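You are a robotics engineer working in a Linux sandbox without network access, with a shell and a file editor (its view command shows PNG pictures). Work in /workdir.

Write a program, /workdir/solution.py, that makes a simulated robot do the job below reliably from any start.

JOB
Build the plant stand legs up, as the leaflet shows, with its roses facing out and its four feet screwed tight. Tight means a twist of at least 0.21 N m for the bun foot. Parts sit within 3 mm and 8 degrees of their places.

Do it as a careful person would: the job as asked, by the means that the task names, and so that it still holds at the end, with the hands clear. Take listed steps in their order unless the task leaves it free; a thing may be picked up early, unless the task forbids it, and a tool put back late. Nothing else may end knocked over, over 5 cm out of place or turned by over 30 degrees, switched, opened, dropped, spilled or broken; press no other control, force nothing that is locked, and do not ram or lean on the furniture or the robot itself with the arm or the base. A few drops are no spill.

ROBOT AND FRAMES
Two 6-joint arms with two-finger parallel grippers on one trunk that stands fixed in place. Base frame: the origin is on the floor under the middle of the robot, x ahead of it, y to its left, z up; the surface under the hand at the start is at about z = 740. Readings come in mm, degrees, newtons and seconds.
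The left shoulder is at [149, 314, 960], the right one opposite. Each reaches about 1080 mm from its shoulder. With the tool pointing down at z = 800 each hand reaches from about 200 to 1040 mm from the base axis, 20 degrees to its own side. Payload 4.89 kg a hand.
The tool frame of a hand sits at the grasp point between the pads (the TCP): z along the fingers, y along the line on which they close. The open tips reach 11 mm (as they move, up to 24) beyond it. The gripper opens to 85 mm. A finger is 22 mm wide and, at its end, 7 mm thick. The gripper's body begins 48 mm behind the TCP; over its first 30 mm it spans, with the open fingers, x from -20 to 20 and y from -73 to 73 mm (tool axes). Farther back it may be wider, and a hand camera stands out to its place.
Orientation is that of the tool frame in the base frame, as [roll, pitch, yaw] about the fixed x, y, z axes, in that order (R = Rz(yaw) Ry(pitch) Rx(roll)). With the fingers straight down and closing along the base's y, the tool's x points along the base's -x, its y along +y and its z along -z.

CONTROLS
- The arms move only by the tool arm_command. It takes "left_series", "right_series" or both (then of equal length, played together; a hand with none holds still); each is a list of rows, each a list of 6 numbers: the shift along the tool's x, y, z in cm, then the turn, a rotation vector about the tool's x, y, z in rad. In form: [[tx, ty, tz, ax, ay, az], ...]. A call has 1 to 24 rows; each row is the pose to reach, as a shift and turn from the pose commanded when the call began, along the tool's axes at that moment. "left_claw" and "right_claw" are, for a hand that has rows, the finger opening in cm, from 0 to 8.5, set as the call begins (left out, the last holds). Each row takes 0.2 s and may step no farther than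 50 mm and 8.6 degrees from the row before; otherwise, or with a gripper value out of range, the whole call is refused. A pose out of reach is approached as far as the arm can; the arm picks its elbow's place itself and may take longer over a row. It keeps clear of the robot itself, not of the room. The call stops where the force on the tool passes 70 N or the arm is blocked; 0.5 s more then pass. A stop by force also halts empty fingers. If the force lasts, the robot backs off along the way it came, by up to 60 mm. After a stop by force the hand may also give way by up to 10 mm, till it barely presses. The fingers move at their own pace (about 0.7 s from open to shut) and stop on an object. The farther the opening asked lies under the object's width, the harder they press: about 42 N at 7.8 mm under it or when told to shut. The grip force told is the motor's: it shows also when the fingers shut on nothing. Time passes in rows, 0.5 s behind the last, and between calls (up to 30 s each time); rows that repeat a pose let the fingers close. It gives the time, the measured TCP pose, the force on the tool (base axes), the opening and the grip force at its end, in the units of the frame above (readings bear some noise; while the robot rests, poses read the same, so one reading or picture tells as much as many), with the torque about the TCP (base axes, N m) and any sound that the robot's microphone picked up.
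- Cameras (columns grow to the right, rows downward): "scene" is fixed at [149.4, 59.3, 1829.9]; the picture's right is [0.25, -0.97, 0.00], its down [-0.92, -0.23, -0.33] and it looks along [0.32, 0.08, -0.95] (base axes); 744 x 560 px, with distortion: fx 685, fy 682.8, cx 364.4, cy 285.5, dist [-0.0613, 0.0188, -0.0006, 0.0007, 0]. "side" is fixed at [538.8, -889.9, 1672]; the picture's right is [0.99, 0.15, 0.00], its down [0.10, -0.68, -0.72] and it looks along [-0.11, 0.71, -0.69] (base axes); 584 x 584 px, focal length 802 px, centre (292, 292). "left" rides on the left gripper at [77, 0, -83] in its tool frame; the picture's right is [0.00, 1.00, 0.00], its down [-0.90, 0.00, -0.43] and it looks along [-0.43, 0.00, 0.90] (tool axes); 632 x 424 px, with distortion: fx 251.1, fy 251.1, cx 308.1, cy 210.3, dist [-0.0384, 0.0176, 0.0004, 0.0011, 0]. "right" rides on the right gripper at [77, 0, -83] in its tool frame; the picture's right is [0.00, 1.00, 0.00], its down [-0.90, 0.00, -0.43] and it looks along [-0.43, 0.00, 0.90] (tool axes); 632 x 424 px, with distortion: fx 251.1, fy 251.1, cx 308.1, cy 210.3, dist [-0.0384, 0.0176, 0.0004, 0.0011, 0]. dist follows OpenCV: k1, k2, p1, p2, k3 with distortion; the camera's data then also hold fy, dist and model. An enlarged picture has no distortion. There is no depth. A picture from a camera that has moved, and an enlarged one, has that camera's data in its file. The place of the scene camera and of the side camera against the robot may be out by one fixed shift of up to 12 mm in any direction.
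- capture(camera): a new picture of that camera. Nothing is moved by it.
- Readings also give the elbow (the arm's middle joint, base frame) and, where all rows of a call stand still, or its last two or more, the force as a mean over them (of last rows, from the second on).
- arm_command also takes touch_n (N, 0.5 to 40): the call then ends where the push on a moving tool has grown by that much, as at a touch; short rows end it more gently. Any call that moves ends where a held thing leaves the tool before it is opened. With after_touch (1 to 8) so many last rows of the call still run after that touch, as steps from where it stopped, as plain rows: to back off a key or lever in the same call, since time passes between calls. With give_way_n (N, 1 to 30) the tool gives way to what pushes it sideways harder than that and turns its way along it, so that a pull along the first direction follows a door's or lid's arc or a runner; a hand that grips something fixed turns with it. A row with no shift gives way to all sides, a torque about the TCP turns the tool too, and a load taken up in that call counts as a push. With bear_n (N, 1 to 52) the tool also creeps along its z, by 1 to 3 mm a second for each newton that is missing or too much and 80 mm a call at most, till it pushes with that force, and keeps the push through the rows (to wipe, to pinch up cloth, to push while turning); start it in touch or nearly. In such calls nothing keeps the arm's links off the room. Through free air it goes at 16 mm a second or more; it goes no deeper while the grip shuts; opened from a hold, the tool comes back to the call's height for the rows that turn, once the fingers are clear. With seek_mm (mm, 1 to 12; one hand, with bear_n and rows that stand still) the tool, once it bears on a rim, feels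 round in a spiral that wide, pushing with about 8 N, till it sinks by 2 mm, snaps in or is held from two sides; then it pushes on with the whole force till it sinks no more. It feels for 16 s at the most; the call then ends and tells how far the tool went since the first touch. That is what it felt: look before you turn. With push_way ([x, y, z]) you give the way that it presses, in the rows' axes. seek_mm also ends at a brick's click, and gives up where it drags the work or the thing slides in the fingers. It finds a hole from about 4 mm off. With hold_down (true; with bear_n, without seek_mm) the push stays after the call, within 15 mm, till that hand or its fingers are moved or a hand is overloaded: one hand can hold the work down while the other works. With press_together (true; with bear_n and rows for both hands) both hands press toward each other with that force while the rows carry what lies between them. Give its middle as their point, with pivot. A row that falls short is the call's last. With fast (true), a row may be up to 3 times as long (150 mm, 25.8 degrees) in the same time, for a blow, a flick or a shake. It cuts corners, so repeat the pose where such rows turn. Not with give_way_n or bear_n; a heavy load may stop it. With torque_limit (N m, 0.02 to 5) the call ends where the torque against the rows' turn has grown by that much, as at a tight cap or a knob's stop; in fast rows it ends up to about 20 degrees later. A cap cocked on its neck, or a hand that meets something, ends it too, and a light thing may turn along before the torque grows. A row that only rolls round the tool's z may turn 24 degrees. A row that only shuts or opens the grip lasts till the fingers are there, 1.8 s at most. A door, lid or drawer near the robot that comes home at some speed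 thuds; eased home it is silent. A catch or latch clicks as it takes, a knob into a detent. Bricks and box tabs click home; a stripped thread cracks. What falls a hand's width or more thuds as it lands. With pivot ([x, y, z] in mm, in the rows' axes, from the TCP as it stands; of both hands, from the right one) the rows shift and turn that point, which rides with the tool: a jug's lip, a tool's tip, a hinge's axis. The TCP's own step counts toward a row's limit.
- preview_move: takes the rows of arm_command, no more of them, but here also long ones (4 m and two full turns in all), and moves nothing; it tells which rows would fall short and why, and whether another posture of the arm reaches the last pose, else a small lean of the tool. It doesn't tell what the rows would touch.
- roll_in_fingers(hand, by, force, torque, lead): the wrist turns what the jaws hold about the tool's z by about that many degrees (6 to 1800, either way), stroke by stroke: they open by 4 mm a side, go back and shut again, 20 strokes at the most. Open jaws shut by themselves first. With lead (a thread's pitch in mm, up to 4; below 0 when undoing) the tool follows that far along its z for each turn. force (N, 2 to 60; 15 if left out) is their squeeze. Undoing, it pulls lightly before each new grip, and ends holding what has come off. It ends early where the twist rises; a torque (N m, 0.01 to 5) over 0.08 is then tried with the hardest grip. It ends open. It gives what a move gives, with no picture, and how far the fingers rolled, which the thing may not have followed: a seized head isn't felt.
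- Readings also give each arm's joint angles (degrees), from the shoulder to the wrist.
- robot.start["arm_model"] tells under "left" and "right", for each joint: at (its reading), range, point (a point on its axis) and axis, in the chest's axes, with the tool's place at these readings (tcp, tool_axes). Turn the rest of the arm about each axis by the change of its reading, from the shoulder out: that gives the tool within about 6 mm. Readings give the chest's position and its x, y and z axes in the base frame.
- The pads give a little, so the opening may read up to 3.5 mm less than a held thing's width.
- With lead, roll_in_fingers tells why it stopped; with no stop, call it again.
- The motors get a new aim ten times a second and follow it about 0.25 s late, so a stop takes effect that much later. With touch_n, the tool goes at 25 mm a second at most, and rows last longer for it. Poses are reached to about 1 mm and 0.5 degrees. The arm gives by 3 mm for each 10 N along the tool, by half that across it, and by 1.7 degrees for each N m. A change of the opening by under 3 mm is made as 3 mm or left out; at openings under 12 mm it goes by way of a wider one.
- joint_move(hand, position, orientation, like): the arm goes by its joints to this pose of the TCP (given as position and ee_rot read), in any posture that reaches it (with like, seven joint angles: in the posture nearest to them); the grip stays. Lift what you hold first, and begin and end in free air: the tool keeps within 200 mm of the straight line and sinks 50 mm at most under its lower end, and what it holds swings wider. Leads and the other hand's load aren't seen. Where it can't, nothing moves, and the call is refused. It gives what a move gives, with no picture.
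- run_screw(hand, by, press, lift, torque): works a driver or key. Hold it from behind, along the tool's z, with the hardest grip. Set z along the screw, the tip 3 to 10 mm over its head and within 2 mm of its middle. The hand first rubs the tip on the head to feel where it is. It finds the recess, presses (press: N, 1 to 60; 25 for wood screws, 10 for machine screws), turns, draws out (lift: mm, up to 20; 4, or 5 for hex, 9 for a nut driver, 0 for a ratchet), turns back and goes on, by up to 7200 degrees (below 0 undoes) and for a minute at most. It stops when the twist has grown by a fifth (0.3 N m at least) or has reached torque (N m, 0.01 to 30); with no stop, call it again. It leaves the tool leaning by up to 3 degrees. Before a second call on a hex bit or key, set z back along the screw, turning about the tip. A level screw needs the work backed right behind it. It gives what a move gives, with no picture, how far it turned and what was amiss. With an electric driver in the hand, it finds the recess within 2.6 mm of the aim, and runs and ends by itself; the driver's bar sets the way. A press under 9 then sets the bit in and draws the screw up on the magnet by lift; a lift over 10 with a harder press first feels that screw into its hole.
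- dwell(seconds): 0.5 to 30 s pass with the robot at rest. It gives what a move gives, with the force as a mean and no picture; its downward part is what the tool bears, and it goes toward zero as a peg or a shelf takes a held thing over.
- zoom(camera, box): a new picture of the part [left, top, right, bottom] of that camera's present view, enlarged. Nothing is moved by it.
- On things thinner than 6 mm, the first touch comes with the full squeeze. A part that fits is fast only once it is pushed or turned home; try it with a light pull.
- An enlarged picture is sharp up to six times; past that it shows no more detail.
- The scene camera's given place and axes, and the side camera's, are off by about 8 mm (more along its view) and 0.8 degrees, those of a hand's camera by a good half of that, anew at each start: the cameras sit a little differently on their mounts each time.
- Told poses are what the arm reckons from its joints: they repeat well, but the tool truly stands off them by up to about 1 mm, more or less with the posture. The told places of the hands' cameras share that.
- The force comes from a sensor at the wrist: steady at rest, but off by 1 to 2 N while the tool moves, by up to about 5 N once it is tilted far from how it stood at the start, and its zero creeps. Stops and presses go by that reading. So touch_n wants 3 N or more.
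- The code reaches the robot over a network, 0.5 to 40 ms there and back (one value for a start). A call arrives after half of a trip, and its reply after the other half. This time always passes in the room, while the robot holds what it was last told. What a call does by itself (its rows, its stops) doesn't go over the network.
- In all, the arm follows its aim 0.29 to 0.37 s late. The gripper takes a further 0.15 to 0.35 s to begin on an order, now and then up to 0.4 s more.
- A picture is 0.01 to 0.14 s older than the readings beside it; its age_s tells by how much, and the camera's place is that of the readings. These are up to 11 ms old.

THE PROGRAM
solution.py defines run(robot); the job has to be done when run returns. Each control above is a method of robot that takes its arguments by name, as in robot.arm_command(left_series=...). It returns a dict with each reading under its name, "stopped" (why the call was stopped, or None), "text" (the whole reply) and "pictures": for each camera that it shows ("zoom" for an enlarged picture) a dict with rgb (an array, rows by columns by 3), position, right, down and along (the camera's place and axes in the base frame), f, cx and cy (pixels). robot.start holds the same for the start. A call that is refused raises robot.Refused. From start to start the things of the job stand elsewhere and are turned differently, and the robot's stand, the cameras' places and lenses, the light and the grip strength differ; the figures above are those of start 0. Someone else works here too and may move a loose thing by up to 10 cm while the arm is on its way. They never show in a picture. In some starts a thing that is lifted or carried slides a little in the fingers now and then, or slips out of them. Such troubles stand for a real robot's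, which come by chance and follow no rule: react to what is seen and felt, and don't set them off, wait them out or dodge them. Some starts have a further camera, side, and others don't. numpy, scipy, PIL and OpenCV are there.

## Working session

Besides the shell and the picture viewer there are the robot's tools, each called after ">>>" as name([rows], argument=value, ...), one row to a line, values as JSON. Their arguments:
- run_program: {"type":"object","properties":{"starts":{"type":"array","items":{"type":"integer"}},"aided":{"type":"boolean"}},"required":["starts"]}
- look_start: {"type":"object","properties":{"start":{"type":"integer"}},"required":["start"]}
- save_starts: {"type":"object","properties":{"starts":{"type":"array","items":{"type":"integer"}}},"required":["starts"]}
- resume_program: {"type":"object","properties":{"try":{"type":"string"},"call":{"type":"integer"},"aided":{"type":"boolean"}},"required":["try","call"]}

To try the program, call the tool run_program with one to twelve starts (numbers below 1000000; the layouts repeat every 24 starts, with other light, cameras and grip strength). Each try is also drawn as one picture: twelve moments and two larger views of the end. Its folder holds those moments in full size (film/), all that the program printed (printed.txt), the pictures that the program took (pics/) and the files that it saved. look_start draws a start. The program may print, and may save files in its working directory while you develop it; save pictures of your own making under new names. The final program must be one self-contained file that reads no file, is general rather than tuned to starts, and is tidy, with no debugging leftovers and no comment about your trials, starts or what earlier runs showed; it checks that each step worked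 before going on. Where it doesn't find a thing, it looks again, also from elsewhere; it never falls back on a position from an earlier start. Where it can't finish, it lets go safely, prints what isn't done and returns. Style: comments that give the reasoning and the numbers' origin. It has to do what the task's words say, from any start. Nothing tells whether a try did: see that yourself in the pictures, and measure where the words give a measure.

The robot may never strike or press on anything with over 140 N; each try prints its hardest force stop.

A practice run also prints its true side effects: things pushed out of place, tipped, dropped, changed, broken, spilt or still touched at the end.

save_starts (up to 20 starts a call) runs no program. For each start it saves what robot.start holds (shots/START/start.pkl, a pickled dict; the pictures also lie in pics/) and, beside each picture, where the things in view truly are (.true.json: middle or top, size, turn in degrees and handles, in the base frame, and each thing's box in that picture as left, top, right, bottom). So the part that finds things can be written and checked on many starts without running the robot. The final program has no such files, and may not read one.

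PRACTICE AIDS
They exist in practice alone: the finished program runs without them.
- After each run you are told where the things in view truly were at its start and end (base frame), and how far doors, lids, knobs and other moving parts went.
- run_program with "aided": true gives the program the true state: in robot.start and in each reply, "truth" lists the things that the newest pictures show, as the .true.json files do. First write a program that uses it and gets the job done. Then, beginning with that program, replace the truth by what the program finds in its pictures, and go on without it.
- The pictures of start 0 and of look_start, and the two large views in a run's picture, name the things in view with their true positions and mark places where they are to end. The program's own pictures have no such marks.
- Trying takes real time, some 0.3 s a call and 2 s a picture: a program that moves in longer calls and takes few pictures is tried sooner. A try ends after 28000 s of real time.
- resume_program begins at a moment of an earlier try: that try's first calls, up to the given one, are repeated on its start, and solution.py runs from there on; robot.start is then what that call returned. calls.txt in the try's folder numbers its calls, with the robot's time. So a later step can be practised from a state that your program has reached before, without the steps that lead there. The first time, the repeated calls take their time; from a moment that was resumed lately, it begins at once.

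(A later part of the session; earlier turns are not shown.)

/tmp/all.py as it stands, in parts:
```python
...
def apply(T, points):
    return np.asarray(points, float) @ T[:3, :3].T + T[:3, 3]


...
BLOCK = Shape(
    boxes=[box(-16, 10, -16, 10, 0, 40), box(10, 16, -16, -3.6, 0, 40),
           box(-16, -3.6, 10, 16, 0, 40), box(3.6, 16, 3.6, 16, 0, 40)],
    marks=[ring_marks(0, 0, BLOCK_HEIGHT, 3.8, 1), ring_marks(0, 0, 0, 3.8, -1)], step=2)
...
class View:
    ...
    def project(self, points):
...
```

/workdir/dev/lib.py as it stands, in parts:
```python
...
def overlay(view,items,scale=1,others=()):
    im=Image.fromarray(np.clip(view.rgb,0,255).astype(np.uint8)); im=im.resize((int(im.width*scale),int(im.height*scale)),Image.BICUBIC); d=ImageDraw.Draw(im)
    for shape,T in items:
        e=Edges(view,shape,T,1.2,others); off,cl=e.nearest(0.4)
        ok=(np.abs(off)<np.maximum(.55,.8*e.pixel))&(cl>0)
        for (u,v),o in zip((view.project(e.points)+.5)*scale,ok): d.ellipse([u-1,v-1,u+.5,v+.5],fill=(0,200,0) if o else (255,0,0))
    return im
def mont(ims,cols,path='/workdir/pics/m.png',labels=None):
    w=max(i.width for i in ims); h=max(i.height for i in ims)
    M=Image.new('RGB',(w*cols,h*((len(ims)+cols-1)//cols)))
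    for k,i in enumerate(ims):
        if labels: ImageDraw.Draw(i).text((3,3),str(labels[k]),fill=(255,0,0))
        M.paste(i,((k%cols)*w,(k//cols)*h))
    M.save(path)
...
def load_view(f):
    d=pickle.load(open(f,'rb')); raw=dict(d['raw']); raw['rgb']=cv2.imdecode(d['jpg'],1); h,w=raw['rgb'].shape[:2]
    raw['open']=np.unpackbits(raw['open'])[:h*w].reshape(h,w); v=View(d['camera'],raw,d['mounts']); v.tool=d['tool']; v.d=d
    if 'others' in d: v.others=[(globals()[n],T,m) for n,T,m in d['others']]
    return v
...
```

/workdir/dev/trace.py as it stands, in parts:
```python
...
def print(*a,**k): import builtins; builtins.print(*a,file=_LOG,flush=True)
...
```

>>> resume_program(try="012_start5", call=52)

```text
start 5: the program ran to its end; ended at 113 s after 18 calls; force stops 0; side effects: stand block is still touched; picture: runs/013_start5/film.png
truly, at the start (base frame, mm): stand top middle [702.0, 240.0, 828.0], turned -88.0 degrees; corner block middle [503.0, 253.0, 760.0], turned -82.0 degrees; rose apron middle [491.0, 37.0, 760.0], turned 80.0 degrees; turned leg middle [705.0, 380.0, 787.0], turned -171.0 degrees; corner block middle [624.0, 451.0, 760.0], turned 17.0 degrees; rose apron middle [640.0, 60.0, 766.0], turned -100.0 degrees; turned leg middle [517.0, 475.0, 787.0], turned -51.0 degrees; corner block middle [562.0, 390.0, 760.0], turned 32.0 degrees; rose apron middle [708.0, 48.0, 766.0], turned -100.0 degrees; turned leg middle [714.0, 475.0, 796.0], turned 165.0 degrees; corner block middle [505.0, 323.0, 760.0], turned -73.0 degrees; rose apron middle [777.0, 35.0, 766.0], turned -100.0 degrees; turned leg middle [881.0, 521.0, 787.0], turned -90.0 degrees; cross rail middle [727.0, -68.0, 746.0], turned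 4.0 degrees; cross rail middle [729.0, -152.0, 746.0], turned -9.0 degrees; bun foot middle [744.0, 595.0, 753.0], turned 155.0 degrees
truly, at the end (base frame, mm): stand top middle [702.0, 240.0, 828.0], turned -88.0 degrees; corner block middle [628.0, 308.0, 847.0], turned -88.0 degrees; rose apron middle [491.0, 37.0, 760.0], turned 80.0 degrees; turned leg middle [705.0, 380.0, 787.0], turned -171.0 degrees; corner block middle [624.0, 451.0, 760.0], turned 17.0 degrees; rose apron middle [640.0, 60.0, 766.0], turned -100.0 degrees; turned leg middle [517.0, 475.0, 787.0], turned -51.0 degrees; corner block middle [562.0, 390.0, 760.0], turned 32.0 degrees; rose apron middle [708.0, 48.0, 766.0], turned -100.0 degrees; turned leg middle [714.0, 475.0, 796.0], turned 165.0 degrees; corner block middle [505.0, 323.0, 760.0], turned -73.0 degrees; rose apron middle [777.0, 35.0, 766.0], turned -100.0 degrees; turned leg middle [881.0, 521.0, 787.0], turned -90.0 degrees; cross rail middle [727.0, -68.0, 746.0], turned 4.0 degrees; cross rail middle [729.0, -152.0, 746.0], turned -9.0 degrees; bun foot middle [744.0, 595.0, 753.0], turned 155.0 degrees
position', 'left_ee_rot', 'left_ft_force', 'left_torque', 'left_opening', 'left_finger_force', 'left_joint angles', 'left_elbow', 'right_position', 'right_ee_rot', 'right_ft_force', 'right_torque', 'right_opening', 'right_finger_force', 'right_joint angles', 'right_elbow', "left joints allow a turn about the tool's z of", 'chest position', 'chest axes', 'pictures', 'arm_model']
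3 1 {} 96.8 [638.2, 309.4, 950.2] [-0.1, -0.3, -0.6] [0.07, -0.03, -0.01] 32.0  []
3 1 {} 97.6 [639.1, 309.1, 946.9] [-0.6, 0.4, -0.2] [0.14, -0.07, -0.03] 32.0  []
3 1 {} 98.5 [639.0, 309.1, 943.8] [-0.3, 0.2, -0.6] [0.06, -0.05, 0.01] 32.0  []
3 1 {} 99.3 [639.1, 309.0, 941.6] [-0.8, -0.1, -0.2] [0.05, -0.1, 0.0] 32.0  []
3 1 {} 100.1 [638.8, 309.2, 938.3] [-0.8, -0.1, 0.2] [0.02, -0.04, 0.02] 32.0  []
3 1 {} 100.9 [638.9, 309.2, 938.2] [-1.4, 0.0, 7.2] [0.06, 0.07, 0.02] 32.0  []
3 1 {} 101.7 [639.0, 309.2, 938.1] [-2.8, -0.1, 14.7] [0.1, 0.19, 0.01] 32.0  []
3 1 {} 102.5 [639.2, 309.3, 928.6] [-0.9, -0.7, -0.1] [0.14, -0.12, -0.02] 32.0  []
3 1 {} 103.4 [639.3, 309.2, 926.6] [-0.3, -0.3, -0.1] [0.07, -0.08, -0.01] 32.0  []
3 1 {} 104.2 [639.0, 309.2, 923.4] [-0.5, -0.3, 0.1] [0.09, -0.1, -0.02] 32.0  []
time: 104.2
left_position: [639.0, 309.2, 923.4]
left_ee_rot: [-179.5, -20.6, -178.4]
left_ft_force: [-0.5, -0.3, 0.1]
left_torque: [0.09, -0.1, -0.02]
left_opening: 32.0
left_finger_force: 26.5
left_joint angles: [-2.4, 28.5, 0.0, 83.8, 91.7, 89.8, -0.8]
left_elbow: [263.1, 421.0, 1334.0]
right_position: [190.1, -195.1, 1150.2]
right_ee_rot: [179.8, -0.1, -120.1]
right_ft_force: [-0.3, -1.0, -0.3]
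right_torque: [0.14, -0.04, 0.01]
right_opening: 85.0
right_finger_force: 0.1
right_joint angles: [28.8, -37.3, 0.0, 113.3, 75.9, 89.9, -31.1]
right_elbow: [-168.9, -538.0, 1298.0]
left joints allow a turn about the tool's z of: [170.0, -170.0]
chest position: [0.0, -0.1, 960.0]
chest axes: [[1.0, 0.0, 0.0], [0.0, 1.0, 0.0], [0.0, 0.0, 1.0]]
10 2 {'touch_n': 10} 105.3 [639.1, 309.0, 913.3] [-0.6, -0.3, -0.1] [0.07, -0.12, 0.0] 32.0  []
10 2 {'touch_n': 10} 106.3 [638.9, 309.2, 903.2] [-0.7, -0.1, 0.0] [0.06, -0.11, 0.02] 32.0  []
10 2 {'touch_n': 10} 107.3 [639.0, 309.1, 892.9] [-0.4, 0.1, 0.1] [0.02, -0.09, 0.03] 32.0  []
-60 6 {} 109.1 [638.6, 308.7, 953.2] [-0.2, -0.4, -1.2] [0.06, 0.01, -0.01] 32.0  []
40 8 {'touch_n': 10} 111.4 [638.5, 308.8, 913.4] [-0.4, -0.4, -0.2] [0.08, -0.06, 0.01] 32.0  []
40 4 {} 112.8 [639.0, 308.9, 873.4] [-0.3, -0.2, -0.4] [0.07, -0.07, -0.01] 32.0  []
```

```bash
cd /workdir; sed -n 128,142p runs/012_start5/calls.txt; cat > solution.py <<'EOF'
import numpy as np
from scipy.spatial.transform import Rotation as R
def run(robot):
    s=robot.start
    Rm=R.from_euler('xyz',s['left_ee_rot'],degrees=True).as_matrix()
    d=Rm.T@np.array([0,0,-1.])
    print(s['left_position'],s['left_ee_rot'])
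    def show(r): print(r['time'],r['left_position'],r['left_ft_force'],r['left_torque'],r['left_opening'],r['stopped'],'|',[l for l in r['text'].split('\n') if not l.startswith(('left_','right_','chest','time','left joints'))])
    robot.zoom(camera='left',box=[208,120,408,254])
    r=robot.arm_command(left_series=[[0]*6]*2,bear_n=20,seek_mm=4,push_way=d.tolist()); show(r)
    robot.zoom(camera='left',box=[208,120,408,254])
    r=robot.arm_command(left_series=[[0]*6]*2,bear_n=20,seek_mm=4,push_way=d.tolist()); show(r)
    r=robot.arm_command(left_series=[[0]*6]*2,bear_n=20,seek_mm=4,push_way=d.tolist()); show(r)
EOF
```

```text
128 261.0 s arm_command
129 264.9 s arm_command
130 264.9 s capture
131 265.9 s arm_command
132 267.4 s arm_command
133 268.2 s arm_command
134 269.0 s arm_command
135 269.8 s arm_command
136 270.6 s arm_command
137 271.5 s arm_command
138 272.3 s arm_command
139 273.5 s arm_command
140 274.6 s arm_command
141 274.6 s capture
142 275.6 s arm_command
```

>>> resume_program(try="012_start5", call=138)

```text
start 5: the program ran to its end; ended at 313 s after 5 calls; force stops 0; side effects: stand block is still touched; picture: runs/014_start5/film.png
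truly, at the start (base frame, mm): stand top middle [702.0, 240.0, 828.0], turned -88.0 degrees; corner block middle [503.0, 253.0, 760.0], turned -82.0 degrees; rose apron middle [491.0, 37.0, 760.0], turned 80.0 degrees; turned leg middle [705.0, 380.0, 787.0], turned -171.0 degrees; corner block middle [624.0, 451.0, 760.0], turned 17.0 degrees; rose apron middle [640.0, 60.0, 766.0], turned -100.0 degrees; turned leg middle [517.0, 475.0, 787.0], turned -51.0 degrees; corner block middle [562.0, 390.0, 760.0], turned 32.0 degrees; rose apron middle [708.0, 48.0, 766.0], turned -100.0 degrees; turned leg middle [714.0, 475.0, 796.0], turned 165.0 degrees; corner block middle [505.0, 323.0, 760.0], turned -73.0 degrees; rose apron middle [777.0, 35.0, 766.0], turned -100.0 degrees; turned leg middle [881.0, 521.0, 787.0], turned -90.0 degrees; cross rail middle [727.0, -68.0, 746.0], turned 4.0 degrees; cross rail middle [729.0, -152.0, 746.0], turned -9.0 degrees; bun foot middle [744.0, 595.0, 753.0], turned 155.0 degrees
truly, at the end (base frame, mm): stand top middle [700.0, 239.0, 828.0], turned -88.0 degrees; corner block middle [625.0, 308.0, 776.0], turned -88.0 degrees; rose apron middle [491.0, 37.0, 760.0], turned 80.0 degrees; turned leg middle [705.0, 380.0, 787.0], turned -171.0 degrees; corner block middle [631.0, 165.0, 776.0], turned 1.0 degrees; rose apron middle [640.0, 60.0, 766.0], turned -100.0 degrees; turned leg middle [517.0, 475.0, 787.0], turned -51.0 degrees; corner block middle [774.0, 171.0, 776.0], turned 93.0 degrees; rose apron middle [708.0, 48.0, 766.0], turned -100.0 degrees; turned leg middle [714.0, 475.0, 796.0], turned 165.0 degrees; corner block middle [769.0, 314.0, 776.0], turned -178.0 degrees; rose apron middle [777.0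, 35.0, 766.0], turned -100.0 degrees; turned leg middle [881.0, 521.0, 787.0], turned -90.0 degrees; cross rail middle [727.0, -68.0, 746.0], turned 4.0 degrees; cross rail middle [729.0, -152.0, 746.0], turned -9.0 degrees; bun foot middle [744.0, 595.0, 753.0], turned 155.0 degrees
[631.0, 152.0, 965.9] [-179.9, -20.2, 92.0]
283.0 [631.4, 153.9, 885.6] [-0.2, 0.2, 0.7] [-0.08, -0.05, 0.02] 32.0 None | ['the left tool went since the first touch: [0.4, 2.3, -76.8]']
295.6 [631.0, 153.7, 805.4] [0.1, -0.4, 0.4] [0.0, -0.02, 0.04] 32.0 None | []
312.9 [631.2, 153.5, 802.8] [1.6, -3.2, 7.6] [-0.07, -0.13, -0.01] 32.0 None | ['the left tool went since the first touch: [-0.1, 0.1, -0.3]']
```

```bash
cd /workdir; ls runs/014_start5/pics | tail; cat > /tmp/a.py <<'EOF'
import sys; sys.path.insert(0,'/workdir/dev')
from lib import *
ims=[]
for n in (130,163,99):
    v=load_view(f'/workdir/runs/012_start5/v{n:04d}_BLOCK.pkl')
    im=overlay(v,[(BLOCK,v.d['T'])],4); c=v.project(apply(v.d['T'],BLOCK.middle))*4
    ims.append(im.crop((c[0]-300,c[1]-280,c[0]+300,c[1]+280)))
mont(ims,3)
EOF
python3 /tmp/a.py
```

```text
172_zoom.json
172_zoom.png
174_zoom.json
174_zoom.png
```

View /workdir/pics/m.png

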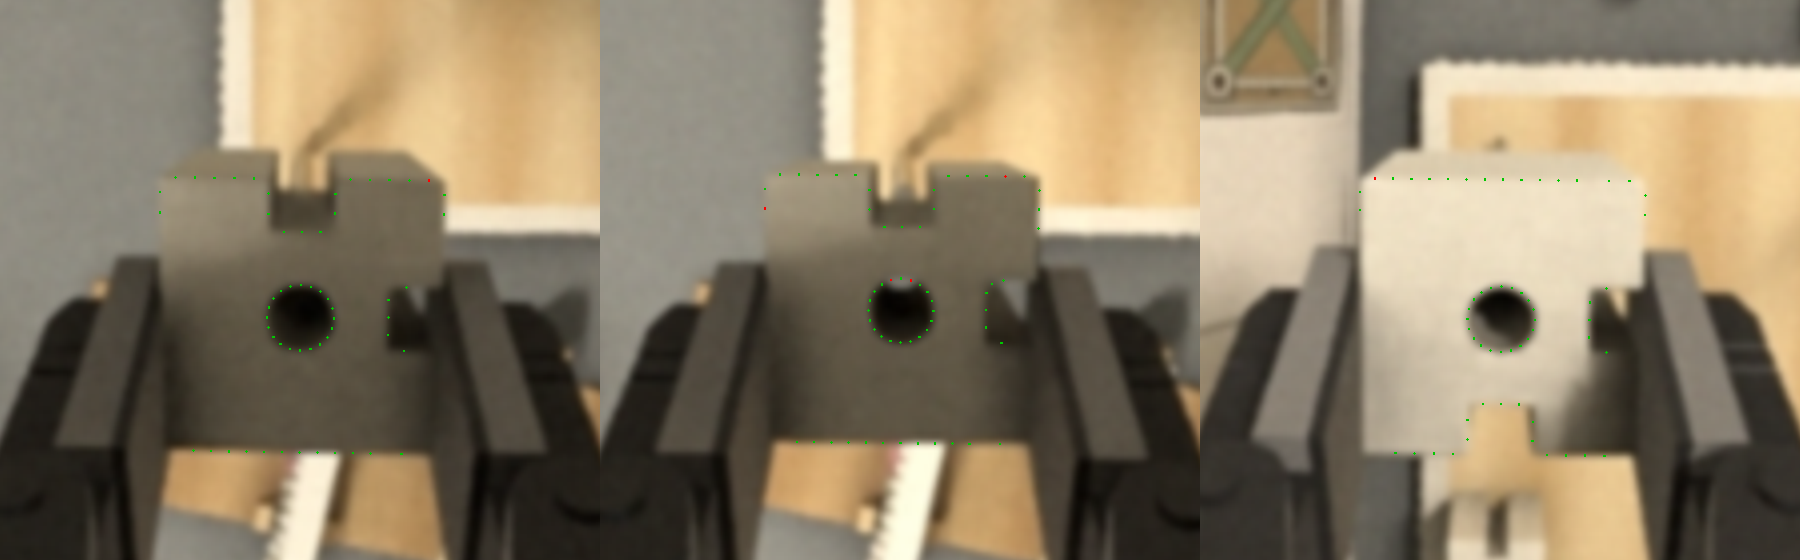

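```bash
cd /workdir; cat > solution.py <<'EOF'
import numpy as np
from scipy.spatial.transform import Rotation as R
def run(robot):
    s=robot.start
    Rm=R.from_euler('xyz',s['left_ee_rot'],degrees=True).as_matrix()
    d=Rm.T@np.array([0,0,-1.])
    print(s['left_position'],s['left_ft_force'])
    def go(mm,n=1,**k):
        r=robot.arm_command(left_series=[[*(d*mm/10*(i+1)/n),0,0,0] for i in range(n)],**k)
        print(mm,n,k,r['time'],r['left_position'],r['left_ft_force'],r['left_finger_force'],(r['stopped'] or '')[:20])
        return r
    go(0,3)
    for i in range(7): r=go(1)
    go(-15,2)
    go(16,16,touch_n=4)
    go(-8,2)
    go(12,4,touch_n=4)
    go(-8,2)
    go(12,12,touch_n=6)
EOF
```

```text
(no output)
```

>>> resume_program(try="012_start5", call=138)

```text
start 5: the program ran to its end; ended at 290 s after 14 calls; force stops 0; side effects: stand block is still touched; picture: runs/015_start5/film.png
truly, at the start (base frame, mm): stand top middle [702.0, 240.0, 828.0], turned -88.0 degrees; corner block middle [503.0, 253.0, 760.0], turned -82.0 degrees; rose apron middle [491.0, 37.0, 760.0], turned 80.0 degrees; turned leg middle [705.0, 380.0, 787.0], turned -171.0 degrees; corner block middle [624.0, 451.0, 760.0], turned 17.0 degrees; rose apron middle [640.0, 60.0, 766.0], turned -100.0 degrees; turned leg middle [517.0, 475.0, 787.0], turned -51.0 degrees; corner block middle [562.0, 390.0, 760.0], turned 32.0 degrees; rose apron middle [708.0, 48.0, 766.0], turned -100.0 degrees; turned leg middle [714.0, 475.0, 796.0], turned 165.0 degrees; corner block middle [505.0, 323.0, 760.0], turned -73.0 degrees; rose apron middle [777.0, 35.0, 766.0], turned -100.0 degrees; turned leg middle [881.0, 521.0, 787.0], turned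 -90.0 degrees; cross rail middle [727.0, -68.0, 746.0], turned 4.0 degrees; cross rail middle [729.0, -152.0, 746.0], turned -9.0 degrees; bun foot middle [744.0, 595.0, 753.0], turned 155.0 degrees
truly, at the end (base frame, mm): stand top middle [700.0, 240.0, 828.0], turned -88.0 degrees; corner block middle [626.0, 308.0, 776.0], turned -88.0 degrees; rose apron middle [491.0, 37.0, 760.0], turned 80.0 degrees; turned leg middle [705.0, 380.0, 787.0], turned -171.0 degrees; corner block middle [630.0, 164.0, 926.0], turned 2.0 degrees; rose apron middle [640.0, 60.0, 766.0], turned -100.0 degrees; turned leg middle [517.0, 475.0, 787.0], turned -51.0 degrees; corner block middle [775.0, 171.0, 776.0], turned 92.0 degrees; rose apron middle [708.0, 48.0, 766.0], turned -100.0 degrees; turned leg middle [714.0, 475.0, 796.0], turned 165.0 degrees; corner block middle [770.0, 314.0, 776.0], turned -178.0 degrees; rose apron middle [777.0, 35.0, 766.0], turned -100.0 degrees; turned leg middle [881.0, 521.0, 787.0], turned -90.0 degrees; cross rail middle [727.0, -68.0, 746.0], turned 4.0 degrees; cross rail middle [729.0, -152.0, 746.0], turned -9.0 degrees; bun foot middle [744.0, 595.0, 753.0], turned 155.0 degrees
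[631.0, 152.0, 965.9] [0.2, 0.1, 1.0]
0 3 {} 273.5 [630.9, 152.1, 966.0] [0.4, -0.2, 0.7] 26.8 
1 1 {} 274.3 [631.0, 152.0, 964.6] [0.2, -0.2, 0.9] 26.5 
1 1 {} 275.1 [630.9, 151.9, 963.9] [-0.4, -0.3, 1.0] 26.8 
1 1 {} 276.0 [631.0, 152.2, 962.6] [-0.1, 0.0, 0.3] 27.0 
1 1 {} 276.8 [631.0, 152.1, 962.5] [-0.2, -0.1, 2.8] 26.6 
1 1 {} 277.6 [631.0, 152.0, 962.4] [0.2, -0.3, 3.6] 26.6 
1 1 {} 278.4 [631.0, 151.9, 962.4] [-0.2, 0.0, 6.3] 26.7 
1 1 {} 279.2 [631.1, 151.8, 962.3] [-0.8, 0.3, 8.5] 27.0 
-15 2 {} 280.3 [631.0, 151.8, 974.1] [0.2, -0.8, -0.1] 27.0 
16 16 {'touch_n': 4} 283.9 [631.3, 152.6, 961.9] [0.1, 0.3, 1.0] 27.0 stopped in row 15 (l
-8 2 {} 284.9 [631.0, 152.5, 969.7] [-0.5, -0.3, -0.1] 27.0 
12 4 {'touch_n': 4} 286.3 [630.9, 152.3, 957.7] [0.6, 1.5, 1.2] 26.5 
-8 2 {} 287.4 [630.9, 152.1, 965.4] [-0.4, -0.1, 0.3] 27.1 
12 12 {'touch_n': 6} 290.4 [630.6, 152.2, 953.4] [-0.2, 0.2, 0.8] 26.9
```

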